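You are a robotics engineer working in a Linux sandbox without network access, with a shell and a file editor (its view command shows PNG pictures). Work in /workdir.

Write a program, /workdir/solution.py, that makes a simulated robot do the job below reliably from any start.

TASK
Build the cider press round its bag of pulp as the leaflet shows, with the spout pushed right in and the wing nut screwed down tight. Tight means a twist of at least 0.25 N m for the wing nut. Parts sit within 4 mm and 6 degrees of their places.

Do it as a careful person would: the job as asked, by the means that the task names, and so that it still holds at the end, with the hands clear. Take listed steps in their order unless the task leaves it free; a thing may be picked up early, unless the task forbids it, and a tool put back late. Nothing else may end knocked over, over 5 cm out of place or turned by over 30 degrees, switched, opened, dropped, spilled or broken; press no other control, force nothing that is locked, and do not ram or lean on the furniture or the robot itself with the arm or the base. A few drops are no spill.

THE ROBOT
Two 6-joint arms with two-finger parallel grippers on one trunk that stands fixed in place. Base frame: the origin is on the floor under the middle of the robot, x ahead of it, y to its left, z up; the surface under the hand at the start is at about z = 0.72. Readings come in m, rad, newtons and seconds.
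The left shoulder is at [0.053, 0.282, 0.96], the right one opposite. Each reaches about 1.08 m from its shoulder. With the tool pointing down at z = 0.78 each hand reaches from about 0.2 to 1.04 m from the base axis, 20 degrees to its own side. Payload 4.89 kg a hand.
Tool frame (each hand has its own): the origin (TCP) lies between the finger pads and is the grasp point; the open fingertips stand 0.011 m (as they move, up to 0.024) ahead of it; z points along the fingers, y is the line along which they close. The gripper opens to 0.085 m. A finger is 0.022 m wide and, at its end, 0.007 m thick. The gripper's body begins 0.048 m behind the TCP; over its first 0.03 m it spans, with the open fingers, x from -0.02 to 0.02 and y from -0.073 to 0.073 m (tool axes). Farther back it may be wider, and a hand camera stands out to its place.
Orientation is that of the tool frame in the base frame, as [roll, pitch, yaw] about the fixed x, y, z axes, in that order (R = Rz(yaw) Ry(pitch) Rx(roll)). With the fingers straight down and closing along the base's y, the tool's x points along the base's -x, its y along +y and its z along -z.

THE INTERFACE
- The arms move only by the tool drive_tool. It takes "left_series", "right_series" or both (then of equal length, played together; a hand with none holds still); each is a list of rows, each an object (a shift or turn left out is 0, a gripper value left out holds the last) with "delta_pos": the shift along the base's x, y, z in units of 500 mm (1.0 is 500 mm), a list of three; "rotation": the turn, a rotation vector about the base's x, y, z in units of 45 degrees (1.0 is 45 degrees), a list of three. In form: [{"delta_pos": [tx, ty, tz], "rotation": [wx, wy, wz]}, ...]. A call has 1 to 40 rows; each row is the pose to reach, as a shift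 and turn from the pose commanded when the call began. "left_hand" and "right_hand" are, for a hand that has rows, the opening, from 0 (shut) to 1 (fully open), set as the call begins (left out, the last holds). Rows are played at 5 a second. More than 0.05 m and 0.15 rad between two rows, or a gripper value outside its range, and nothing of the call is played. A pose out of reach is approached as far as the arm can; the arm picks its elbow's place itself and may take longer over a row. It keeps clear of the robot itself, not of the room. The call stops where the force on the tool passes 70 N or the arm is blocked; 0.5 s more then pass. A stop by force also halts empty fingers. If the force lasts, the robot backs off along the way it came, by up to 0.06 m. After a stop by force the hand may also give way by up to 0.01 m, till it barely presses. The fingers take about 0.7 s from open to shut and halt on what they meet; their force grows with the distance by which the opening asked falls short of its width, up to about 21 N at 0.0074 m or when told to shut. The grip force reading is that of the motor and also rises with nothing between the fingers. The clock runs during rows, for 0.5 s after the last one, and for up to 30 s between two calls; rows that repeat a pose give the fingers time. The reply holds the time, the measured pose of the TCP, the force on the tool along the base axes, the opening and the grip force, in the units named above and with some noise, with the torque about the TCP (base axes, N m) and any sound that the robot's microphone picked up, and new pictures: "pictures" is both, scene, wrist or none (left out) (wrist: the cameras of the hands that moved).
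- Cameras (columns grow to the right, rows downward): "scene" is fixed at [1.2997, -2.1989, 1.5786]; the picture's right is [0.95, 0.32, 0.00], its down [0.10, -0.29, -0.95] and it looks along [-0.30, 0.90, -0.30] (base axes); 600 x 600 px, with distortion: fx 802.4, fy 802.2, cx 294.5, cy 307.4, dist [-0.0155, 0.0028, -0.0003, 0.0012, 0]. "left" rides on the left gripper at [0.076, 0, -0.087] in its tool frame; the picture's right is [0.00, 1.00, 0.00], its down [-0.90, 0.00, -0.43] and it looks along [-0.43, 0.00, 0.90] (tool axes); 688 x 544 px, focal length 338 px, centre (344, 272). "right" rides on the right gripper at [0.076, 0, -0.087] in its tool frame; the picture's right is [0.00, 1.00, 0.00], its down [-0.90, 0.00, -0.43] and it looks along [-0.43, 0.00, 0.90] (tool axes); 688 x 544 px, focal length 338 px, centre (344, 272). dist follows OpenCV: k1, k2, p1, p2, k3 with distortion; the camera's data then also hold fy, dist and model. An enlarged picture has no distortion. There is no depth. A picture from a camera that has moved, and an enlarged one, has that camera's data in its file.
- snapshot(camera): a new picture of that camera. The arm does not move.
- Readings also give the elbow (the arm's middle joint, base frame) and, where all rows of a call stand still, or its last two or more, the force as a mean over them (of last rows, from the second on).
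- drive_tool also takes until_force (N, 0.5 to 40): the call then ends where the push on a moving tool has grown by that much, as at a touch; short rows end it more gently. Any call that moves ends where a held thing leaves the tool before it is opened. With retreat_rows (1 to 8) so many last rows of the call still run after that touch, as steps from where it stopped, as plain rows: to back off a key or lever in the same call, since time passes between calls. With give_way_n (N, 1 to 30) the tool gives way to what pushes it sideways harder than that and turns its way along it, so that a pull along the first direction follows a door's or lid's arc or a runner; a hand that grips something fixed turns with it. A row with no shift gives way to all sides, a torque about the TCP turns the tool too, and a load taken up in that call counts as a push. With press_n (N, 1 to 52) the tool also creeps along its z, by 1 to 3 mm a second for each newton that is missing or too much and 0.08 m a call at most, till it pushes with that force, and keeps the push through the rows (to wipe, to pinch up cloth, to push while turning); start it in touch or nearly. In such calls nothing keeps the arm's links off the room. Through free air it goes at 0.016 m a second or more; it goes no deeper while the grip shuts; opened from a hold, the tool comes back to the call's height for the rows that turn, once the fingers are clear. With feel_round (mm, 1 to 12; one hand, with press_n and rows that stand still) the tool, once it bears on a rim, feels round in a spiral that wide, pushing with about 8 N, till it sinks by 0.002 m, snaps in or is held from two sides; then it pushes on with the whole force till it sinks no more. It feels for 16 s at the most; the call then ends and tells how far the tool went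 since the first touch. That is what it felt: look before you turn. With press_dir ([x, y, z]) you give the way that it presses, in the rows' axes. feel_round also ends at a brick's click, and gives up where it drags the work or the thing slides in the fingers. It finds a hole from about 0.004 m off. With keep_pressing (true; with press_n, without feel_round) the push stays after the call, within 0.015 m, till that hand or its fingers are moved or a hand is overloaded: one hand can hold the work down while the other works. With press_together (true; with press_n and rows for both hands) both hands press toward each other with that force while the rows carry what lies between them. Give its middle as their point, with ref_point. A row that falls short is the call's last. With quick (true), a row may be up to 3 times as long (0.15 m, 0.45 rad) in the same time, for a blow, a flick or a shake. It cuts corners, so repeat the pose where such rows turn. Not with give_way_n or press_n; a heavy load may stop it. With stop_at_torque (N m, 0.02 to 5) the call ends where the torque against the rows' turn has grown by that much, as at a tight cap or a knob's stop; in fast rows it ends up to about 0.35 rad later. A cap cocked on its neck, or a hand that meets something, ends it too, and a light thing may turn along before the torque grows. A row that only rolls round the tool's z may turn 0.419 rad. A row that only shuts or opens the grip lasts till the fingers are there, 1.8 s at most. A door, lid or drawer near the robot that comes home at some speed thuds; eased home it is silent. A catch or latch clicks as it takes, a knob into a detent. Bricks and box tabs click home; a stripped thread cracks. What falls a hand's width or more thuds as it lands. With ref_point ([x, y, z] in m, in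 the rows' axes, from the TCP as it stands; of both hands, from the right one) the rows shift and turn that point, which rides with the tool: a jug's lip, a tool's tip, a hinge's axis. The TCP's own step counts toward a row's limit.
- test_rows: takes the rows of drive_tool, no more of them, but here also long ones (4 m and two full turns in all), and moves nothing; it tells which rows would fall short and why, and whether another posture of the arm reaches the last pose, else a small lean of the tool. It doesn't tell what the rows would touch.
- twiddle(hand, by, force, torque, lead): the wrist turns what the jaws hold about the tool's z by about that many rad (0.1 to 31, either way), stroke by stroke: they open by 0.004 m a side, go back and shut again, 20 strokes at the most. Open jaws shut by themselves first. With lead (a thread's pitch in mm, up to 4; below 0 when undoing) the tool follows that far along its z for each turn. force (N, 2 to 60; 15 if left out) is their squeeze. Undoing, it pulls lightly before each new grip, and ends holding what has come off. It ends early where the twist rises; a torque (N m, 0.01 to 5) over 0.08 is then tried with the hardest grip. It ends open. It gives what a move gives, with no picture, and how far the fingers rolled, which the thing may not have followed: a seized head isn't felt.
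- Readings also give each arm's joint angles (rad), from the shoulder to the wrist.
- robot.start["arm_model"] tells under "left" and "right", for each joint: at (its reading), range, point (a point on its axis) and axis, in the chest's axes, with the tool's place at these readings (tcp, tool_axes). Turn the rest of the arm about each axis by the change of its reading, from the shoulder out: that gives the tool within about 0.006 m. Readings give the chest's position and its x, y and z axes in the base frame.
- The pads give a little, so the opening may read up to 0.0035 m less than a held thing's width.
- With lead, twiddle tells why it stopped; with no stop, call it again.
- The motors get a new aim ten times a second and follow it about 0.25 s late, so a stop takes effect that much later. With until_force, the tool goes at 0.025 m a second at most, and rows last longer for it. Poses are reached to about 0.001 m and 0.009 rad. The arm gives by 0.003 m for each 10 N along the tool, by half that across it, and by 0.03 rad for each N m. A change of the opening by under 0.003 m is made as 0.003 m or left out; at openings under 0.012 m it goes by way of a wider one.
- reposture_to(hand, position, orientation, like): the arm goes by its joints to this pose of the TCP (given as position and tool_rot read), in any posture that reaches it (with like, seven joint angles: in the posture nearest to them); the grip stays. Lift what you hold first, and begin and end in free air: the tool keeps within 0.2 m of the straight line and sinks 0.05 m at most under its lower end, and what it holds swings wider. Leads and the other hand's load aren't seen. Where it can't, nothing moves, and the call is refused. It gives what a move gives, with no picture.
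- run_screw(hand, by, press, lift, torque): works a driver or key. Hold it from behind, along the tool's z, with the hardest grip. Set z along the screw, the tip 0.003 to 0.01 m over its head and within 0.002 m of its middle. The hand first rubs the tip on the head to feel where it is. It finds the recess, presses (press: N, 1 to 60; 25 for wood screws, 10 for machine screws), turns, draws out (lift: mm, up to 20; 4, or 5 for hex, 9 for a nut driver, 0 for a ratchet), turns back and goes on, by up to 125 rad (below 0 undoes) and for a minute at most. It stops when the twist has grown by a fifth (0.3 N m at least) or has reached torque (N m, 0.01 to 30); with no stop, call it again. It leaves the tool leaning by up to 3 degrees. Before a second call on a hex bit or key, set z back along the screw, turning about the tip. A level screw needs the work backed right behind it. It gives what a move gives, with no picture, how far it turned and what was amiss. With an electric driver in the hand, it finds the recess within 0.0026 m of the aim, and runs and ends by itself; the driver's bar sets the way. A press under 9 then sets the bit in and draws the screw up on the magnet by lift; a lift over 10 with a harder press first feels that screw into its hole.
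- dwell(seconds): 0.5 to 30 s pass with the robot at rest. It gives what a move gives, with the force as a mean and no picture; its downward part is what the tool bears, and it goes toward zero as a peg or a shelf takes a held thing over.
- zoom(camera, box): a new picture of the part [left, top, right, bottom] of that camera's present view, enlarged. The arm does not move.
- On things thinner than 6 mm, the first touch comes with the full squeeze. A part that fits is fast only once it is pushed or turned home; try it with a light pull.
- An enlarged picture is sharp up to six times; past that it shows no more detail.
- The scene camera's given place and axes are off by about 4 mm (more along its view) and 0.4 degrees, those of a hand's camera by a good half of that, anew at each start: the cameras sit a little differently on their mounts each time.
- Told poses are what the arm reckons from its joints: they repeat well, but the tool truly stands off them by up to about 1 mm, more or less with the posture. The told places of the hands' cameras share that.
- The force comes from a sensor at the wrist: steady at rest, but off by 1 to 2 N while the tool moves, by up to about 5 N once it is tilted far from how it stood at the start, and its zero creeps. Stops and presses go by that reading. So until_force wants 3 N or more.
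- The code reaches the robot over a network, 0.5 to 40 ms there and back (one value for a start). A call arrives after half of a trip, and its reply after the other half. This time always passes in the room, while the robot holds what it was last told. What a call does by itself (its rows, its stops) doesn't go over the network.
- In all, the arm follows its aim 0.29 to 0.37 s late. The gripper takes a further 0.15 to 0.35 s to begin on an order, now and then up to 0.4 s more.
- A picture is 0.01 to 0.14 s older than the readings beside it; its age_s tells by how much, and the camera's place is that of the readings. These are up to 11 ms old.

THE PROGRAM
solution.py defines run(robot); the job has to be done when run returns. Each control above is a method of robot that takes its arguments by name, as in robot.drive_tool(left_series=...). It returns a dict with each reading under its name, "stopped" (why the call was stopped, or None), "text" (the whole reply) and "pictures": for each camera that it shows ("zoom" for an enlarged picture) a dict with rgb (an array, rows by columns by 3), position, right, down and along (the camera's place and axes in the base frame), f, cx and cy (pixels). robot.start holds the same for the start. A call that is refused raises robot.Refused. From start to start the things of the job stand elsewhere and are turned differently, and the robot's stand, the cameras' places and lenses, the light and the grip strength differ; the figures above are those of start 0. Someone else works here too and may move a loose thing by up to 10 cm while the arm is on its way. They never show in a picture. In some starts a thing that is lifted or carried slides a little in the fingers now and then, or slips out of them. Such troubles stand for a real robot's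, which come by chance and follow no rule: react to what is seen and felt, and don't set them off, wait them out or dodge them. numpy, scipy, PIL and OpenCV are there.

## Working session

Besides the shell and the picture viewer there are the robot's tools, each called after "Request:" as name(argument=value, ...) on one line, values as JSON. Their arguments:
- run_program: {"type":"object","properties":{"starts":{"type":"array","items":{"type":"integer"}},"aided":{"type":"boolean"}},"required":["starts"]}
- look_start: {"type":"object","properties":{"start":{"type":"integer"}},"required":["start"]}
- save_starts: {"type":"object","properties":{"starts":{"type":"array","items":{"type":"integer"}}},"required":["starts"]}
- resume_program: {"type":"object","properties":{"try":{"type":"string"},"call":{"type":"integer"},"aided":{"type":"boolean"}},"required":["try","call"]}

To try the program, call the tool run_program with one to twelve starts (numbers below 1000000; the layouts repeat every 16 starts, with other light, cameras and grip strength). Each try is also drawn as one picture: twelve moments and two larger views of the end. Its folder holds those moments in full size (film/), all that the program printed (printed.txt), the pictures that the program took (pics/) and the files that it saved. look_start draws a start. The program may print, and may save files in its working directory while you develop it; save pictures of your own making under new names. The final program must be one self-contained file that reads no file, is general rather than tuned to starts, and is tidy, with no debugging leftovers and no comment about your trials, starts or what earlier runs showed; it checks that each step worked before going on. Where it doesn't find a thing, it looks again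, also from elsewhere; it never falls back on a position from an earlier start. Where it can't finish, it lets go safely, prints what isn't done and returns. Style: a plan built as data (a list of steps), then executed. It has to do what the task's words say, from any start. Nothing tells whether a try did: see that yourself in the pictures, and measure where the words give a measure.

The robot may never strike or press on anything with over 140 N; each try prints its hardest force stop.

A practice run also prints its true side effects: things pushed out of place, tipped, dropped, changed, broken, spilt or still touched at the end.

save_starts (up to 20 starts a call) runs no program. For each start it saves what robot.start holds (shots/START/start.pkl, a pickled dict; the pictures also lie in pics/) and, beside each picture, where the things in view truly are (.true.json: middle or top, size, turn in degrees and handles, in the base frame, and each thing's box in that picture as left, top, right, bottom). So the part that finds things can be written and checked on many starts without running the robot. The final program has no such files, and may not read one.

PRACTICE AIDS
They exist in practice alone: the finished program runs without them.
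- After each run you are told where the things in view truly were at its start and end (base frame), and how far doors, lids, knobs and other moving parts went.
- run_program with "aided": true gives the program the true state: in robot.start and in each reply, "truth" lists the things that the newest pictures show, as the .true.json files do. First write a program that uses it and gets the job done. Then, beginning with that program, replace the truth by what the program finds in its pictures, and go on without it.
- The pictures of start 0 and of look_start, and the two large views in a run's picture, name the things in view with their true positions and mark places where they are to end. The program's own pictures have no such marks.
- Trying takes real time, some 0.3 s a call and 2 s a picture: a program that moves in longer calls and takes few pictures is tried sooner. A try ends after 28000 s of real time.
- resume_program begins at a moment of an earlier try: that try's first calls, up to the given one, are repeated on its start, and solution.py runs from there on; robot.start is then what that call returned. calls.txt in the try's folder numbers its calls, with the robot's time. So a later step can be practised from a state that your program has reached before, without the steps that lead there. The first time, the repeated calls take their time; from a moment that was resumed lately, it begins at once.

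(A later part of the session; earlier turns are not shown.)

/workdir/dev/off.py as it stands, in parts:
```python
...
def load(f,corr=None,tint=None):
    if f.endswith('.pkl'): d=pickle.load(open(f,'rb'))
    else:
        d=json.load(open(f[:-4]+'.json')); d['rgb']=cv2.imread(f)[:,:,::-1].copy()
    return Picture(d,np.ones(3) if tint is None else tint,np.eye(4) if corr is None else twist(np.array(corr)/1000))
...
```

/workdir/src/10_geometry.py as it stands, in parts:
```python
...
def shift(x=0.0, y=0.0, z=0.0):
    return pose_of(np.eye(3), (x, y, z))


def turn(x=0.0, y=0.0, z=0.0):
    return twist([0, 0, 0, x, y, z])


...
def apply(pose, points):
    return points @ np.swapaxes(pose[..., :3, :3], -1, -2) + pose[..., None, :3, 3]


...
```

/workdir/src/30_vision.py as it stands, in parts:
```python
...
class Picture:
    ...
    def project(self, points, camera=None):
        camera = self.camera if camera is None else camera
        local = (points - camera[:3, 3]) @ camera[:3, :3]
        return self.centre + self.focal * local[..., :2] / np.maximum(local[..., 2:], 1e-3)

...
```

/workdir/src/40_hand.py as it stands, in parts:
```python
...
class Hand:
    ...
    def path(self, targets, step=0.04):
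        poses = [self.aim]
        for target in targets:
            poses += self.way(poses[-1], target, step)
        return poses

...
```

```bash
cd /workdir && cat src/70_job.py
```

```text
# ---------------------------------------------------------------------------------------------
# The steps of the leaflet
# ---------------------------------------------------------------------------------------------

SPOUT_SEAT = shift(SOCKET_MOUTH + SPOUT_LENGTH / 2 - SOCKET_DEPTH, 0, SPOUT_FLOOR) @ turn(z=np.pi)
SPOUT_RUN = SOCKET_DEPTH + 0.006
STAVE_TOPS = POCKET_FLOOR + STAVE_LENGTH
HOOP_SEAT = shift(z=STAVE_TOPS - 0.015) @ turn(z=np.pi / 2)
# Where fingers can stand against the pan: radius, height and outward lean, at its rim or at its spindle.
BRACES = [(RIM_RADIUS, RIM_HEIGHT - 0.013, lean) for lean in (0.1, 0.35, 0.6)] + [
    (0.006, BAG_HEIGHT + 0.015, lean) for lean in (0.45, 0.7)]
NUT_TWIST, MOST_STROKES = 0.38, 20
NUT_START = shift(z=SPINDLE_HEIGHT - 0.0047)
# Shifts to try, one after another, where a part lands on the edge of its seat.
NUDGES = [(0, 0), (0, 0), (0.0015, 0), (-0.0015, 0), (0, 0.0015), (0, -0.0015)]


class Job(Handler):
    def find_pan(self):
        self.survey(THE_PAN)

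    def calibrate_camera(self, side):
        self.calibrate(next(hand for hand in self.hands if hand.side == side))

    def find_parts(self):
        self.count_staves()
        if len(self.known(A_STAVE)) != POCKET_COUNT:
            raise Setback(f'only {len(self.known(A_STAVE))} staves were found')
        self.survey(*LOOSE_PARTS)
        self.ground = cv2.convexHull(np.float32([thing.pose[:2, 3] for thing in self.things]))

    # The spout

    def spout_tools(self, grip):
        return [self.pan.pose @ shift(out) @ SPOUT_SEAT @ grip for out in (SPOUT_RUN, 0.008)]

    def backstop(self, pusher, tools):
        """How the other hand's shut fingers can best stand against the pan while this one pushes."""
        hand, choices = self.other(pusher), []
        bodies = np.vstack([pusher.body(tool) for tool in (*tools, shift(z=HOVER) @ tools[0])])
        outward = shift(*self.pan.pose[:3, 0] * -0.01)
        for (radius, height, lean_out), lean_aside, yaw in product(BRACES, (0.0, 0.3, -0.3), (0, np.pi)):
            tool = (self.pan.pose @ turn(z=np.pi) @ shift(radius + 0.0015, 0, height) @ turn(x=lean_aside)
                    @ turn(y=lean_out) @ shift(0.011) @ turn(z=yaw) @ DOWN @ shift(z=-fingertip(0)))
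            rating = self.rating(hand, [outward @ tool], 0.0, 0.08)
            if rating > 0:
                rating = min(rating, (self.apart(hand.body(tool), bodies) - ARM_SPACING) / 0.03)
            choices.append(Choice(rating * (1 - 0.1 * (lean_out + abs(lean_aside)) - height), hand, None, tool))
            if choices[-1].rating > 0.9:
                break
        return best_of(choices)

    def suits_spout(self, hand, grip):
        tools = self.spout_tools(grip)
        rating = self.rating(hand, tools, SPOUT_WIDTH + 0.012, 0.08, self.known(THE_SPOUT))
        lying = (self.pan.pose @ shift(SPOUT_RUN) @ SPOUT_SEAT)[:3, 3] + self.pan.pose[:3, 0] * 0.021
        if self.gaps(lying[None], 0.013, self.known(THE_SPOUT))[0] < 0.004:
            return -1
        return min(rating, self.backstop(hand, tools).rating) if rating > 0 else rating

    def view_pan(self, hand, doubt=0.01):
        """Look at the pan from above with an empty hand."""
        self.travel(hand, self.pan_view(hand), FULL_OPENING)
        picture = hand.look(apply(self.pan.pose, dots(0.15 + doubt, RIM_HEIGHT, 16)))
        pose = settled(picture, THE_PAN, self.pan.pose, doubt, find_turn=True)
        log('view pan', hand.side, picture.support(RIM, pose), six(pose, self.pan.pose))  #DEV
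        if picture.support(RIM, pose) < 0.4:
            self.survey(THE_PAN)
            raise Setback('the pan is not where it was')
        self.pan.pose = pose

    def spout_access(self):
        return max(self.suits_spout(hand, grip) for grip in THE_SPOUT.grips for hand in self.hands)

    def make_room(self):
        """Slide the pan a little, by its socket, to where the spout can be brought in front of it."""
        start, choices = self.pan.pose, []
        ways = grid([0.0, -0.02, -0.035], [0.0, 0.02, -0.02], [0], [0], [0], [0.0, 0.2, -0.2, 0.4, -0.4])
        for way in twist(ways[np.argsort(norm(ways * (1, 1, 1, 1, 1, 0.08), axis=1))]):
            pick = best_of(Choice(self.rating(hand, [start @ grip, start @ way @ grip], THE_PAN.opening, HOVER, [self.pan]),
                                  hand, grip, way) for hand in self.hands for grip in THE_PAN.grips if hand.load is None)
            self.pan.pose = start @ way
            bulk = moved_balls(self.pan.pose, THE_PAN.columns)
            if pick.rating > 0 and self.gaps(bulk[:, :3] * (1, 1, 0), bulk[:, 3:], [self.pan]).min() > 0.002:
                choices.append(pick._replace(rating=min(pick.rating, self.spout_access())))
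            self.pan.pose = start
            if choices and choices[-1].rating > 0.6:
                break
        if not choices or best_of(choices).rating <= 0:
            raise Setback('there is no room in front of the socket')
        _, hand, grip, way = best_of(choices)
        log('NOTE room', best_of(choices).rating, hand.side, six(way))  #DEV
        self.view_pan(hand)
        self.travel(hand, self.pan.pose @ grip @ shift(z=-0.045), THE_PAN.opening)
        if hand.touch(self.pan.pose @ grip, 6, 0.004):
            raise Setback('the fingers met something on their way to the socket')
        hand.rest(0.0)
        hand.play(hand.way(hand.aim, self.pan.pose @ way @ grip, 0.002, 0.015), until_force=30)
        log('slid', hand.force, hand.width)  #DEV
        self.pan.pose = shift(*(hand.tool @ inv(grip))[:2, 3], self.table) @ turn(z=heading(hand.tool @ inv(grip)))
        hand.rest(THE_PAN.opening)
        hand.move(shift(z=HOVER) @ hand.aim)
        self.view_pan(hand)

    def brace_pan(self, pusher):
        """Bring the spout near the socket, and stand the other hand against the pan from the opposite side."""
        self.view_pan(self.other(pusher))
        tools = self.spout_tools(inv(pusher.load.pose))
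        stop, outward = self.backstop(pusher, tools), shift(*self.pan.pose[:3, 0] * -0.01)
        log('backstop', stop.rating, six(stop.pose @ inv(DOWN), self.pan.pose))  #DEV
        moves = [(pusher, shift(z=0.03) @ tools[0], None), (stop.hand, shift(z=0.04) @ outward @ stop.pose, 0.0)]
        inner, outer = sorted(moves, key=lambda move: move[1][0, 3])
        self.travel(*inner)
        self.travel(*outer, alone=False)
        if stop.hand.touch(outward @ stop.pose, 5, 0.004):
            raise Setback('the fingers met something beside the pan')
        stop.hand.touch(inv(outward) @ stop.pose, 4, 0.001)
        log('backstop at', six(stop.hand.tool, stop.pose), stop.hand.force)  #DEV

    def measure_socket(self, hand, doubt):
        """Bring the pan's place up to date from its socket alone; returns the picture."""
        picture = hand.look(apply(self.pan.pose, dots(0.035, RIM_HEIGHT) + (0.145, 0, 0)))
        slides = self.pan.pose @ twist(grid(span(doubt, 0.0005), span(0.003, 0.0005), *[[0]] * 4))
        pose = picture.fit(THE_PAN.marks, picture.best(THE_PAN.marks, slides, 0.0005),
                           [0.001, 0.002, 1e-5, 1e-5, 1e-5, 1e-3], (0.001, 0.0006), noise=0.0005)
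        log('socket', picture.support(THE_PAN.marks, pose), six(pose, self.pan.pose))  #DEV
        mark(picture, THE_PAN.marks, pose, 'socket')  #DEV
        if picture.support(THE_PAN.marks, pose) > 0.5:
            self.pan.pose = pose
        return picture

    def start_spout(self, hand):
        """Bring the spout's end into the mouth of the socket."""
        for aside, up in NUDGES:
            self.measure_load(hand)
            hand.move(self.spout_tools(inv(hand.load.pose))[0])
            self.measure_load(hand)
            self.measure_socket(hand, 0.002)
            start, end = (self.pan.pose @ shift(out, aside, up) @ SPOUT_SEAT @ inv(hand.load.pose)
                          for out in (SPOUT_RUN, SOCKET_DEPTH - 0.007))
            hand.move(start)
            hand.touch(end, 8, 0.001)
            log('start', six(hand.tool, end), hand.force)  #DEV
            if norm(hand.tool[:3, 3] - end[:3, 3]) < 0.004:
                return
            hand.move(start, step=0.01)
        raise Setback('the spout does not enter its socket')

    def push_spout(self, hand, force):
        """Push the spout home and let go; returns its pose as it is then seen."""
        inward = -self.pan.pose[:3, 0]
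        left = (self.pan.pose @ SPOUT_SEAT - hand.tool @ hand.load.pose)[:3, 3] @ inward
        hand.touch(shift(*inward * (left + 0.03)) @ hand.aim, force, 0.001)
        log('pushed', six(hand.tool @ hand.load.pose, self.pan.pose @ SPOUT_SEAT), hand.force @ self.pan.pose[:3, :3], hand.reading['stopped'])  #DEV
        self.let_go(hand)
        picture = self.measure_socket(hand, 0.015)
        slides = self.pan.pose @ SPOUT_SEAT @ twist(grid(span(0.02, 0.0005), *[[0]] * 5))
        pose = picture.fit(SPOUT_END, picture.best(SPOUT_END, slides, 0.0005), [0.01, 0.002, 1e-5, 1e-5, 1e-5, 0.02],
                           (0.001, 0.0006))
        log('spout', six(pose, self.pan.pose @ SPOUT_SEAT), picture.support(SPOUT_END, pose))  #DEV
        mark(picture, SPOUT_END, pose, 'spout in')  #DEV
        if picture.support(SPOUT_END, pose) < 0.4:
            raise Setback('the spout is not in its socket')
        return pose

    def fit_spout(self):
        if self.spout_access() <= 0:
            self.make_room()
        hand = self.fetch(THE_SPOUT, self.suits_spout)
        grip, other = inv(hand.gripped), self.other(hand)
        self.brace_pan(hand)
        self.start_spout(hand)
        for force, play in ((26, 0.0015), (34, 0.002), (40, 0.003)):
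            pose = self.push_spout(hand, force)
            if (inv(self.pan.pose @ SPOUT_SEAT) @ pose)[0, 3] > -play:
                self.built.append(Thing(THE_SPOUT, SPOUT_SEAT))
                outward = shift(*self.pan.pose[:3, 0] * -0.015)
                other.move(outward @ other.aim, shift(z=0.08) @ outward @ other.aim)
                return self.park()
            self.grasp(hand, Thing(THE_SPOUT, pose), grip)
        raise Setback('the spout does not go right in')

    # Parts that go in from above

    def put_in(self, hand, seat, clear, mouth, play=0.005):
        """Bring the load over its seat in the pan and lower it to within play; all are heights above the seat."""
        self.travel(hand, shift(z=clear) @ self.pan.pose @ seat @ inv(hand.load.pose))
        for nudge in NUDGES:
            self.measure_load(hand)
            self.measure_pan(hand)
            place = self.pan.pose @ seat @ shift(*nudge)
            hand.move(shift(z=clear) @ place @ inv(hand.load.pose))
            if abs(self.lower(hand, place, mouth)) < play:
                return
            hand.move(shift(z=clear) @ place @ inv(hand.load.pose), step=0.02)
        raise Setback(f'the {hand.load.kind.name} does not go into its place')

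    def build_in(self, kind, seat, clear, mouth, which=None):
        """Fetch a part, set it on its seat from above and see that it sits there."""
        def placing(hand, grip):
            return self.best_turn(hand, kind, self.pan.pose @ seat, grip, kind.width + 0.012, clear)

        hand = self.fetch(kind, lambda hand, grip: placing(hand, grip).rating, which)
        seat = inv(self.pan.pose) @ placing(hand, inv(hand.load.pose)).pose
        self.put_in(hand, seat, clear, mouth)
        self.let_go(hand, max(HOVER, mouth))
        self.confirm(hand, kind, seat)

    def confirm(self, hand, kind, seat):
        """See that the part just let go sits in its place, if need be from a second viewpoint."""
        for second_look in (False, True):
            if second_look:
                self.view_pan(hand)
            place = self.pan.pose @ seat
            picture = hand.look(apply(place, np.vstack([kind.shape.outline[:, :3], dots(0.02, kind.height)])))
            pose = picture.fit(kind.shape, picture.best(kind.outer, nearby(place, 0.006, 0.001), 0.001),
                               [0.01, 0.01, 0.002, 1e-4, 1e-4, 0.1])
            log('confirm', kind.name, picture.support(kind.outer, pose, 0.0006), six(pose, place))  #DEV
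            mark(picture, kind.shape, pose, 'set ' + kind.name)  #DEV
            if picture.support(kind.outer, pose, 0.0006) > 0.45 and norm(difference(pose, place)[:3]) < 0.006:
                return self.built.append(Thing(kind, seat))
        raise Setback(f'the {kind.name} is not in its place')

    def stave_for(self, number):
        """The stave for this pocket, such that all that are left can be reached with their pockets."""
        staves = self.known(A_STAVE)
        bases = [hand.base[:2] for hand in self.hands]
        to_staves = cdist(bases, [stave.pose[:2, 3] for stave in staves])
        to_pockets = cdist(bases, [(self.pan.pose @ pocket(k))[:2, 3] for k in range(number, POCKET_COUNT)])
        reach = np.maximum(to_pockets[:, :, None], to_staves[:, None, :] - 0.03).min(0)
        return staves[linear_sum_assignment(np.exp(30 * reach[:len(staves)]))[1][0]]

    def set_stave(self, number):
        self.build_in(A_STAVE, pocket(number), STAVE_LENGTH + 0.015, RIM_HEIGHT - POCKET_FLOOR,
                      lambda: self.stave_for(number))

    def set_hoop(self):
        self.build_in(THE_HOOP, HOOP_SEAT, 0.04, 0.018)

    def stack_height(self):
        return BAG_HEIGHT + sum(thing.kind.height for thing in self.built
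                                if thing.kind in (THE_PLATE, THE_BLOCK, THE_WASHER))

    def slip_on_spindle(self, kind):
        height = self.stack_height()
        self.build_in(kind, shift(z=height), SPINDLE_HEIGHT - height + 0.015, SPINDLE_HEIGHT - height)

    # The wing nut

    def wound_back(self, hand, pose, grip, turns):
        """Of the nut's turns about its axis, the one from which the wrist has a good stroke."""
        options = [pose @ turn(z=angle) for angle in turns]
        reached = [option for option in options if hand.ease(option @ grip, shift(z=0.04) @ option @ grip) > 0]
        return min(reached, key=lambda option: abs(hand.roll(option @ grip) - np.pi / 2), default=None)

    def suits_nut(self, hand, grip):
        start = self.wound_back(hand, self.pan.pose @ NUT_START, grip, ANY_TURN)
        if start is None or grip[2, 2] > -0.999:
            return -1
        return self.rating(hand, [start @ grip, start @ turn(z=-np.pi) @ grip], THE_NUT.opening, 0.04)

    def stroke(self, hand):
        """Turn the nut clockwise by a half turn, bearing lightly on it; returns whether it has come tight."""
        start, grip = hand.aim @ hand.load.pose, inv(hand.load.pose)
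        near = start[2, 3] - self.table < self.stack_height() + 0.003
        angles = np.arange(0, hand.roll(hand.aim) + np.pi / 2, 0.06 if near else 0.13)
        stopped = hand.play([start @ turn(z=-angle) @ grip for angle in angles], press_n=5, stop_at_torque=0.22)
        log('stroke', six(hand.tool @ hand.load.pose, self.pan.pose), hand.force, hand.moment, hand.width, stopped)  #DEV
        while stopped and hand.roll(hand.aim) > -2.6:
            hand.play([hand.aim @ hand.load.pose @ turn(z=-0.03) @ grip] * 3)
            log('fine', six(hand.tool @ hand.load.pose, self.pan.pose), hand.force, hand.moment, hand.width)  #DEV
            if hand.moment[2] > NUT_TWIST:
                return True
        return False

    def leave_nut(self, hand):
        """Let go of the nut on the spindle; returns its pose in the pan's frame."""
        pose = inv(self.pan.pose) @ self.let_go(hand, 0.04).pose
        return shift(z=pose[2, 3]) @ turn(z=heading(pose))

    def start_nut(self):
        hand = self.fetch(THE_NUT, self.suits_nut)
        top = self.wound_back(hand, self.pan.pose @ NUT_START, inv(hand.load.pose), ANY_TURN)
        self.put_in(hand, inv(self.pan.pose) @ top, 0.025, 0.005, 0.003)
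        self.stroke(hand)
        self.confirm(hand, THE_NUT, self.leave_nut(hand))

    def tighten_nut(self):
        nut, grip = self.built[-1], THE_NUT.grips[0]
        hand = min(self.hands, key=lambda hand: norm(hand.aim[:2, 3] - self.pan.pose[:2, 3]))
        for _ in range(MOST_STROKES):
            pose = self.wound_back(hand, self.pan.pose @ nut.pose, grip, THE_NUT.turns)
            self.travel(hand, shift(z=0.04) @ pose @ grip, THE_NUT.width + 0.014)
            picture = hand.look(apply(pose, dots(0.045, NUT_HEIGHT)))
            seen = picture.fit(NUT, picture.best(WINGS, turned_copies(pose, 0.03, np.pi / 2), 0.001),
                               [0.002, 0.002, 0.002, 1e-4, 1e-4, 0.1])
            log('nut', picture.support(NUT, seen), six(seen, pose), six(seen, self.pan.pose))  #DEV
            mark(picture, NUT, seen, 'nut')  #DEV
            if picture.support(NUT, seen) < 0.4:
                self.view_pan(hand)
                raise Setback('the wing nut is not where it was left')
            self.grasp(hand, Thing(THE_NUT, self.wound_back(hand, seen, grip, THE_NUT.turns)), grip)
            tight = self.stroke(hand)
            nut.pose = self.leave_nut(hand)
            if tight:
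                if nut.pose[2, 3] > self.stack_height() + 0.004:
                    raise Setback('the wing nut binds above the washer')
                return
        raise Setback('the wing nut does not come tight')

    def park(self):
        for hand in sorted(self.hands, key=lambda hand: -hand.aim[0, 3]):
            self.travel(hand, hand.home, alone=False)

    def recover(self):
        """After a setback, lift the hands off whatever they touch, and look for what they have lost."""
        for hand in self.hands:
            if hand.load is not None and not hand.holds():
                self.lost.add(hand.load.kind)
                hand.load = None
            elif hand.load is not None and any(thing.kind is hand.load.kind is THE_NUT for thing in self.built):
                self.built[-1].pose = self.leave_nut(hand)
            hand.move(hand.raised(hand.aim, min(hand.aim[2, 3] + 0.04, self.table + 0.4)), step=0.02)
        for kind in list(self.lost):
            self.find_again(kind)
            self.lost.remove(kind)

    def withdraw(self):
        """Set down what the hands still hold, and take them clear."""
        for hand in self.hands:
            if hand.load is not None and hand.holds():
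                self.put_on_table(hand, self.free_pose(hand))
        self.park()


Step = namedtuple('Step', 'aim action arguments', defaults=[()])

PLAN = [
    Step('find the pan', Job.find_pan),
    *(Step(f'calibrate the {side} camera', Job.calibrate_camera, (side,)) for side in ('right', 'left')),
    Step('find the parts', Job.find_parts),
    Step('push the spout into its socket', Job.fit_spout),
    *(Step(f'stand stave {number + 1} in its pocket', Job.set_stave, (number,)) for number in range(POCKET_COUNT)),
    Step('put the hoop over the staves', Job.set_hoop),
    *(Step(f'slip the {kind.name} on the spindle', Job.slip_on_spindle, (kind,))
      for kind in (THE_PLATE, THE_BLOCK, THE_WASHER)),
    Step('start the wing nut on the spindle', Job.start_nut),
    Step('screw the wing nut down tight', Job.tighten_nut),
    Step('take the hands clear', Job.park),
]
ATTEMPTS = 5


def succeeds(job, step):
    for attempt in range(ATTEMPTS):
        try:
            if attempt:
                job.recover()
            step.action(job, *step.arguments)
            return True
        except (Setback, job.robot.Refused) as setback:
            print(f'Setback while trying to {step.aim}: {setback}.')
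            log('SETBACK', setback)  #DEV
    return False


def run(robot):
    job = Job(robot)
    for index, step in enumerate(PLAN):
        if not succeeds(job, step):
            succeeds(job, Step('let go safely', Job.withdraw))
            print('Not done:', '; '.join(step.aim for step in PLAN[index:]) + '.')
            return
    print('The press is built, and its wing nut is tight.')
```

```bash
cd /workdir && for f in build devtop r2 resume sum ed show off offjob fuzz x3; do echo "## $f"; cat dev/$f.py; done
```

```text
## build
import sys,glob,re
parts=[open(f).read() for f in sorted(glob.glob('/workdir/src/*.py'))]
mode=sys.argv[1] if len(sys.argv)>1 else 'dev'
if mode=='final':
    text=''.join(l for l in ''.join(parts).splitlines(True) if not l.rstrip().endswith('#DEV'))
else:
    text=parts[0]+open('/workdir/dev/devtop.py').read()+''.join(parts[1:])
    for f in sys.argv[2:]: text+='\n\n'+open(f).read()
open('/workdir/solution.py','w').write(text)
compile(text,'solution.py','exec'); print(len(text.splitlines()),'lines')
## devtop
import pickle, os, time
LOG = open('log.txt', 'a')
CALLS = [0]
def log(*a):
    print(f'[{CALLS[0]}]', *[np.round(x, 4).tolist() if isinstance(x, (np.ndarray, float, np.floating)) else x for x in a], file=LOG, flush=True)
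def six(p, o=np.eye(4)):
    return np.round(difference(inv(o) @ p, np.eye(4)) * 1000, 1)
def trace(hand, options):
    r = hand.reading
    extra = [l for l in r['text'].split('\n') if not l.startswith(('left_', 'right_', 'chest', 'time_s', 'left joints', 'right joints', 'stopped in'))]
    print(f'[{CALLS[0]}]', 't', r['time_s'], hand.side, r[hand.side + '_position'], r[hand.side + '_tool_rot'], 'w', hand.width, 'F', hand.force.tolist(), 'M', hand.moment.tolist(), options, r['stopped'], extra, file=open('trace.txt', 'a'))
def mark(picture, shape, pose, tag):
    im = np.clip(picture.image, 0, 255).astype(np.uint8)
    for u in picture.project(apply(pose, shape.outline[:, :3])):
        if abs(u).max() < 2000: cv2.circle(im, (int(u[0] * 16), int(u[1] * 16)), 14, (255, 0, 255), -1, cv2.LINE_AA, 4)
    pickle.dump(dict(call=picture.call, tag=tag, camera=picture.camera, tint=picture.tint, pose=pose), open('marks.pkl', 'ab'))
    cv2.imwrite(f'm{CALLS[0]:03d}_{tag.replace(" ", "_")}.jpg', im[:, :, ::-1])
class Counted:
    def __init__(s, robot): s.__dict__['r'] = robot; s.__dict__['start'] = robot.start; s.__dict__['Refused'] = robot.Refused
    def __getattr__(s, n):
        f = getattr(s.r, n)
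        def g(**k):
            CALLS[0] += 1
            r = f(**k)
            if r.get('truth'): s.__dict__['truth'] = r['truth']
            return r
        return g


## r2
RESUME = None
def save_state(job, index):
    def th(t): return None if t is None else (t.kind.name, t.pose)
    d = dict(index=index, call=CALLS[0], table=job.table, ground=job.ground, things=[th(t) for t in job.things], built=[th(t) for t in job.built],
             hands=[{k: (th(v) if k == 'load' else v) for k, v in h.__dict__.items() if k not in ('robot', 'reading')} for h in job.hands],
             rest={k: v for k, v in job.__dict__.items() if k not in ('robot', 'hands', 'things', 'built', 'table', 'ground', 'lost')})
    pickle.dump(d, open('states.pkl', 'ab'))
    print(index, CALLS[0], PLAN[index].aim if index < len(PLAN) else 'end', file=open('steps.txt', 'a'))
def load_state(robot, run, index):
    f = open(f'/workdir/runs/{run}/states.pkl', 'rb')
    while True:
        d = pickle.load(f)
        if d['index'] == index: break
    s = int(run.split('start')[1]); now = robot.start
    robot.__dict__['start'] = pickle.load(open(f'/workdir/dev/starts/{s}.pkl', 'rb'))
    job = Job(robot); kinds = {k.name: k for k in globals().values() if isinstance(k, Kind)}
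    def th(t): return None if t is None else Thing(kinds[t[0]], t[1])
    job.table, job.ground, job.things, job.built = d['table'], d['ground'], [th(t) for t in d['things']], [th(t) for t in d['built']]
    job.__dict__.update(d['rest'])
    for h, v in zip(job.hands, d['hands']):
        h.__dict__.update(v); h.load = th(v['load']); h.reading = now
    CALLS[0] = d['call']
    return job
def begin(robot):
    robot = Counted(robot)
    if RESUME: return load_state(robot, *RESUME), RESUME[1]
    os.makedirs('/workdir/dev/starts', exist_ok=True)
    pickle.dump(dict(robot.start), open('/workdir/dev/starts/%s.pkl' % os.getcwd().split('start')[-1], 'wb'))
    return Job(robot), 0
def run(robot):
    import traceback
    job, first = begin(robot)
    try:
        for index, step in list(enumerate(PLAN))[first:]:
            save_state(job, index); log('==', step.aim)
            if not succeeds(job, step):
                log('FAILED', step.aim); print('FAILED', step.aim)
                succeeds(job, Step('let go safely', Job.withdraw))
                return
        log('ALL DONE'); print('ALL DONE')
    except Exception:
        log('CRASH', traceback.format_exc()); print('CRASH')
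## resume
# usage: resume.py RUN STEPINDEX [extra dev files]  -> builds solution.py, prints the call to resume from
import sys,glob,subprocess,os
R=sorted(glob.glob(f'/workdir/runs/{sys.argv[1]}*'),key=len)[0]; k=int(sys.argv[2])
subprocess.run(['python','/workdir/dev/build.py','dev','/workdir/dev/r2.py']+sys.argv[3:])
s=open('/workdir/solution.py').read().replace('RESUME = None',f'RESUME = ({os.path.basename(R)!r}, {k})'); open('/workdir/solution.py','w').write(s)
print(os.path.basename(R),[l for l in open(R+'/steps.txt') if l.startswith(f'{k} ')][0])
## sum
import sys,glob,re
for a in sys.argv[1:]:
  for R in sorted(glob.glob(f'/workdir/runs/{a}*')):
    step=''; print('##',R.split('/')[-1])
    L=open(R+'/log.txt').read().split('\n')
    for i,l in enumerate(L):
        if '] ==' in l: step=l.split('== ')[1]
        if re.search('SETBACK|FAILED|ALL DONE|CRASH|NOTE',l): print('  ',l[:170],'|',step)
        if 'CRASH' in l: print('\n'.join(x[:150] for x in L[-7:]))
## ed
def sub(f,*pairs):
    f='/workdir/'+f
    s=open(f).read()
    for a,b in pairs:
        assert a in s,(f,a)
        s=s.replace(a,b)
    open(f,'w').write(s)
def between(f,a,b,new):
    f='/workdir/'+f
    s=open(f).read(); i=s.index(a); j=s.index(b,i) if b else len(s)
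    open(f,'w').write(s[:i]+new+s[j:])
## show
import sys,glob,cv2,numpy as np
run,n,sc=sys.argv[1],int(sys.argv[2]),float(sys.argv[3])
R=sorted(glob.glob(f'/workdir/runs/{run}*'),key=len)[0]
fs=[f for p in sys.argv[4:] for f in sorted(glob.glob(f'{R}/{p}'))]
ims=[cv2.resize(cv2.imread(f),(688,544)) for f in fs]
for i,f in zip(ims,fs): cv2.putText(i,f.split('/')[-1][:-4],(8,30),0,1,(0,255,255),2)
while len(ims)%n: ims.append(ims[0]*0)
W=np.vstack([np.hstack(ims[i:i+n]) for i in range(0,len(ims),n)])
cv2.imwrite('/workdir/pics/m1.png',cv2.resize(W,None,fx=sc,fy=sc,interpolation=cv2.INTER_AREA)); print(len(fs),W.shape)
## off
import pickle,glob,time,os,json,sys
CALLS=[0]
exec(''.join(open(f).read() for f in sorted(glob.glob('/workdir/src/[1-4]*.py'))))
np.set_printoptions(suppress=True,precision=3,linewidth=200)
def six(p, o=np.eye(4)):
    return np.round(difference(inv(o) @ p, np.eye(4)) * 1000, 1)
def load(f,corr=None,tint=None):
    if f.endswith('.pkl'): d=pickle.load(open(f,'rb'))
    else:
        d=json.load(open(f[:-4]+'.json')); d['rgb']=cv2.imread(f)[:,:,::-1].copy()
    return Picture(d,np.ones(3) if tint is None else tint,np.eye(4) if corr is None else twist(np.array(corr)/1000))
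def drawn(picture,shape,pose):
    im=np.clip(picture.image,0,255).astype(np.uint8)
    for u in picture.project(apply(pose,shape.outline[:,:3])):
        if abs(u).max()<2000: cv2.circle(im,(int(u[0]*16),int(u[1]*16)),16,(255,0,255),-1,cv2.LINE_AA,4)
    return im
def save(ims,n,sc=0.6,fn='/workdir/pics/m1.png'):
    ims=list(ims)
    while len(ims)%n: ims.append(ims[0]*0)
    W=np.vstack([np.hstack(ims[i:i+n]) for i in range(0,len(ims),n)])
    cv2.imwrite(fn,cv2.resize(W,None,fx=sc,fy=sc,interpolation=cv2.INTER_AREA)[:,:,::-1])
def picfile(run,call):
    R=sorted(glob.glob(f'/workdir/runs/{run}*'),key=len)[0]
    calls=[int(l.split()[0]) for l in open(R+'/calls.txt') if l.split()[-1] in('zoom','snapshot')]
    fs=[f for f in sorted(glob.glob(R+'/pics/*.png'),key=lambda f:int(os.path.basename(f).split('_')[0])) if not os.path.basename(f).startswith('000')]
    return fs[calls.index(call)-len(calls)]
def marks(run):
    R=sorted(glob.glob(f'/workdir/runs/{run}*'),key=len)[0]; f=open(R+'/marks.pkl','rb'); out=[]
    while True:
        try: out.append(pickle.load(f))
        except EOFError: return out
def marked(run,m):
    p=load(picfile(run,m['call']),None,m['tint']); p.camera=m['camera']; return p
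## offjob
import pickle,glob,time,os,json,sys,types
import numpy as np
CALLS=[0]
_src=sorted(glob.glob('/workdir/src/*.py'))
exec(''.join(open(f).read() for f in _src))
exec(open('/workdir/dev/r2.py').read().split('def begin')[0])
np.set_printoptions(suppress=True,precision=3,linewidth=200)
def six(p, o=np.eye(4)): return np.round(difference(inv(o) @ p, np.eye(4)) * 1000, 1)
def log(*a): print(*[np.round(x, 3).tolist() if isinstance(x, (np.ndarray, float, np.floating)) else x for x in a])
def job_at(run,index):
    r=types.SimpleNamespace(start=pickle.load(open('/workdir/dev/starts/%s.pkl'%run.split('start')[1],'rb')))
    return load_state(r,run,index)
def P(p,r): return pose_of(Rotation.from_euler('xyz',r).as_matrix(),p)
## fuzz
# kinematic dry run of the plan on the layouts, with random moves of one thing
import sys; sys.path.insert(0,'/workdir/dev')
import offjob as J
from offjob import *
POS=pickle.load(open('/workdir/dev/pos.pkl','rb'))
NOTES=[]
J.log=lambda *a: NOTES.append(a) if str(a[0]).startswith(('NOTE','SETBACK')) else None
J.mark=J.trace=lambda *a:None
class FP:
    def support(s,*a): return 1.0
    def best(s,shape,poses,slack): return poses[len(poses)//2]
    def fit(s,shape,guess,*a,**k): return guess
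J.settled=lambda p,k,g,d,find_turn=False:g
J.in_fingers=lambda p,k,t,g:(t@g,1.0)
def play(self,poses,width=None,**o):
    job=self.job; oth=job.other(self); r=dict(self.reading)
    B=oth.body(oth.aim)
    for p in poses[::3]+poses[-1:]:
        if self.solve(p) is None: NOTES.append(('UNREACH',self.side,p[:3,3].round(3).tolist())); break
        job.gap=min(job.gap,job.apart(self.body(p),B))
    self.aim=poses[-1]; r[self.side+'_position']=self.aim[:3,3]; r[self.side+'_tool_rot']=Rotation.from_matrix(self.aim[:3,:3]).as_euler('xyz')
    if width is not None: r[self.side+'_width']=max(width,0.0)
    if self.load is not None: r[self.side+'_width']=self.load.kind.width
    r['stopped']=None; self.reading=r
Hand.play=play; Hand.look=lambda s,p=None:FP(); Hand.holds=lambda s:True
def lower(self,hand,seat,mouth,force=5): hand.move(seat@inv(hand.load.pose)); return 0.0
Handler.lower=lower
def push(self,hand,force):
    self.pan.pose=self.pan.pose@shift(-0.005); hand.move(self.pan.pose@SPOUT_SEAT@inv(hand.load.pose)); self.let_go(hand); return self.pan.pose@SPOUT_SEAT
Job.push_spout=push
def stroke(self,hand):
    hand.move(shift(z=-0.006)@hand.aim@hand.load.pose@turn(z=-(hand.roll(hand.aim)+np.pi/2))@inv(hand.load.pose)); return (hand.aim@hand.load.pose)[2,3]-self.table<0.226
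Job.stroke=stroke
Bench.survey=lambda s,*k:None; Bench.count_staves=lambda s:None
_p=Handler.pass_on
def pass_on(s,t,su): NOTES.append(('relay',t.kind.name)); return _p(s,t,su)
Handler.pass_on=pass_on
def layout(l,rng):
    st=pickle.load(open(f'/workdir/shots/{l}/start.pkl','rb')); l%=16
    job=Job(types.SimpleNamespace(start=st,Refused=KeyError)); job.gap=9
    for h in job.hands: h.job=job
    T={}
    for f in glob.glob(f'/workdir/shots/{l}/pics/*.true.json'):
        d=json.load(open(f)); d=d if isinstance(d,list) else d.get('things',d)
        for t in d: T[(t['name'],tuple(t['centre']))]=t
    Z=lambda p,a:shift(p[0],p[1],0.72)@turn(z=a)
    st=[t for t in T.values() if 'stave' in t['name']]
    for t in T.values():
        a=np.radians(t['yaw'])
        if 'pan' in t['name']: job.things.append(Thing(THE_PAN,Z(t['centre'],a-np.pi/2)@shift(-0.0128)))
        if 'hoop' in t['name']: job.things.append(Thing(THE_HOOP,Z(t['centre'],a)))
        if 'stave' in t['name']: job.things.append(Thing(A_STAVE,Z(t['centre'],a)@shift(z=0.006)))
    S=job.known(A_STAVE); my=np.mean([s.pose[1,3] for s in S])
    for g in ([s for s in S if s.pose[1,3]<my],[s for s in S if s.pose[1,3]>my]):
        p=Z(np.mean([s.pose[:3,3] for s in g],0),heading(g[0].pose)); x=np.array([(inv(p)@s.pose)[0,3] for s in g])
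        job.things.append(Thing(A_RACK,p@shift((x.min()+x.max())/2)))
    for n,k in (('plate',THE_PLATE),('block',THE_BLOCK),('washer',THE_WASHER),('nut',THE_NUT),('spout',THE_SPOUT)):
        p=POS[(n,l)]; a=heading(p)
        if n=='nut': a=rng.uniform(0,6.28)
        if n=='spout': a+=np.pi*rng.integers(2)
        if (n,l)==('washer',6): p=shift(0.76,-0.25)
        job.things.append(Thing(k,Z(p[:3,3],a)))
    job.ground=cv2.convexHull(np.float32([t.pose[:2,3] for t in job.things]))
    return job
def disturb(job,rng,kind):
    t=job.known(kind)[0]; old=t.pose
    for _ in range(200):
        a=rng.uniform(0,6.28); d=rng.uniform(0.05,0.1); t.pose=shift(d*np.cos(a),d*np.sin(a))@old
        b=moved_balls(t.pose,kind.columns)
        if job.gaps(b[:,:3]*(1,1,0),b[:,3:],[t]).min()>0.002 and t.pose[0,3]+kind.radius<POS_EDGE(job): return (t.pose-old)[:2,3].round(3).tolist()
    t.pose=old
POS_EDGE=lambda job:job.ground[:,0,0].max()+0.07
def dry(l,seed=0,kind=None,only=None):
    rng=np.random.default_rng(seed*100+l); job=layout(l,rng); NOTES.clear(); t=time.time()
    mv=kind and disturb(job,rng,kind); res='ok'
    for s in PLAN[4:only]:
        try: s.action(job,*s.arguments)
        except Setback as e: res=f'FAIL {s.aim}: {e}'; break
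    print(l,seed,kind and kind.name,mv,res,'gap %.3f'%job.gap,[[x.tolist() if hasattr(x,'tolist') else x for x in n] for n in NOTES],'%.0fs'%(time.time()-t),flush=True)
    return job
if __name__=='__main__':
    for l in eval(sys.argv[1]):
        for seed in eval(sys.argv[2]): dry(l,seed,*eval('['+sys.argv[3]+']') if len(sys.argv)>3 else ())
## x3
def peek(self):
    hand = self.hands[1]
    self.travel(hand, shift(0.45, -0.3, self.table + 0.55) @ turn(z=-np.pi / 2) @ DOWN)
    p = hand.look(); mark(p, RIM, np.eye(4), 'leaflet')
PLAN[:] = [Step('peek', peek)]
```

```bash
cd /workdir && python - <<'E'
import cv2,numpy as np,glob
fs=[sorted(glob.glob(f'runs/017_start{s}/pics/*_right.png'))[-1] for s in (17,8,15,5)]
print(fs)
ims=[cv2.imread(f) for f in fs]
W=np.vstack([np.hstack(ims[:2]),np.hstack(ims[2:])])
cv2.imwrite('pics/m1.png',W)
E
ls runs/017_start17/pics
```

```text
['runs/017_start17/pics/004_right.png', 'runs/017_start8/pics/004_right.png', 'runs/017_start15/pics/004_right.png', 'runs/017_start5/pics/004_right.png']
000_left.json
000_left.png
000_right.json
000_right.png
000_scene.json
000_scene.png
004_right.json
004_right.png
```

View /workdir/pics/m1.png

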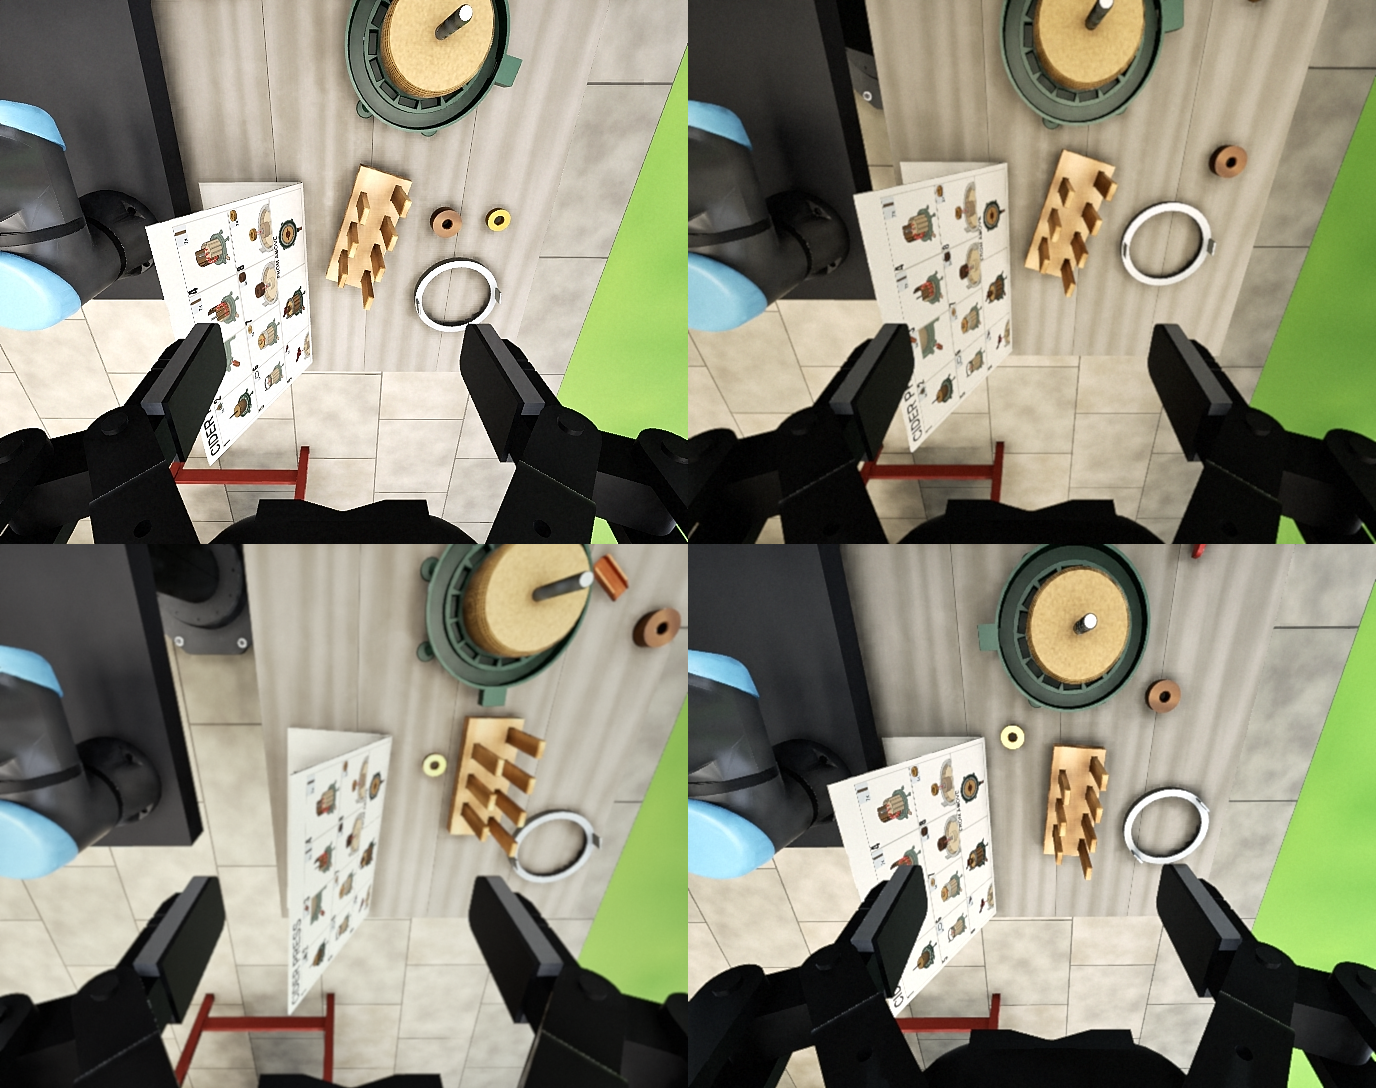

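```bash
cd /workdir && cat > dev/l1.py <<'E'
import sys; sys.path.insert(0,'/workdir/dev')
from off import *
C={17:[(303,182),(312,363),(146,225),(211,465),(200,182)],
8:[(318,163),(323,353),(165,193),(224,451),(213,162)],
15:[(391,193),(377,373),(290,229),(289,470),(288,184)],
5:[(297,195),(308,370),(140,240),(204,474),(195,194)]}
P={s:load(f'/workdir/runs/017_start{s}/pics/004_right.png') for s in C}
def err(v):
    W,bk,H,D=v[:4]; pts=np.array([(0,W/2,0.002),(0,-W/2,0.002),(-bk,W/2,H),(-bk,-W/2,H),(-D,W/2,0.002)]); e=[]
    for k,s in enumerate(C):
        x,y,a=v[4+3*k:7+3*k]; e.append((P[s].project(apply(shift(x,y,0.72)@turn(z=a),pts))-np.array(C[s])).ravel())
    return np.concatenate(e)
r=least_squares(err,[0.42,0.15,0.26,0.17]+[0.35,-0.5,0]*4); print(r.x[:4],r.x[4:].reshape(-1,3),r.fun.round(1))
E
python dev/l1.py; cat shots/0/pics/000_scene.true.json | python -c "
import json,sys
d=json.load(sys.stdin); d=d if isinstance(d,list) else d.get('things',d)
print([t['name'] for t in d])"
```

```text
[0.431 0.157 0.256 0.192] [[ 0.375 -0.559  0.006]
 [ 0.407 -0.524 -0.001]
 [ 0.531 -0.575 -0.057]
 [ 0.362 -0.581 -0.001]] [ 0.3 -0.1  1.4  1.5 -0.1 -0.7 -0.7  0.  -0.4  0.4  0.9 -0.7  1.3  0.3 -0.   0.1 -1.1  0.8 -0.7  0.1  1.4 -1.5 -5.7 -2.4 -1.1  1.1  3.1 -0.9  1.3  1.6  0.1 -1.4 -0.4  1.5  0.2  1.   0.2 -1.  -0.3
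 -0.4]
['press pan', 'oak stave', 'oak stave', 'oak stave', 'oak stave', 'oak stave', 'oak stave', 'oak stave', 'oak stave', 'oak stave', 'oak stave', 'oak stave', 'oak stave', 'oak stave', 'oak stave', 'basket hoop']
```

```bash
cd /workdir && python - <<'E'
import cv2,numpy as np,glob
ims=[cv2.imread(f'shots/{s}/pics/000_scene.png') for s in range(16)]
for s,i in enumerate(ims): cv2.putText(i,str(s),(8,40),0,1.3,(0,255,255),3)
W=np.vstack([np.hstack(ims[k:k+4]) for k in range(0,16,4)])
cv2.imwrite('pics/m1.png',cv2.resize(W,None,fx=0.6,fy=0.6,interpolation=cv2.INTER_AREA))
E
```

```text
(no output)
```

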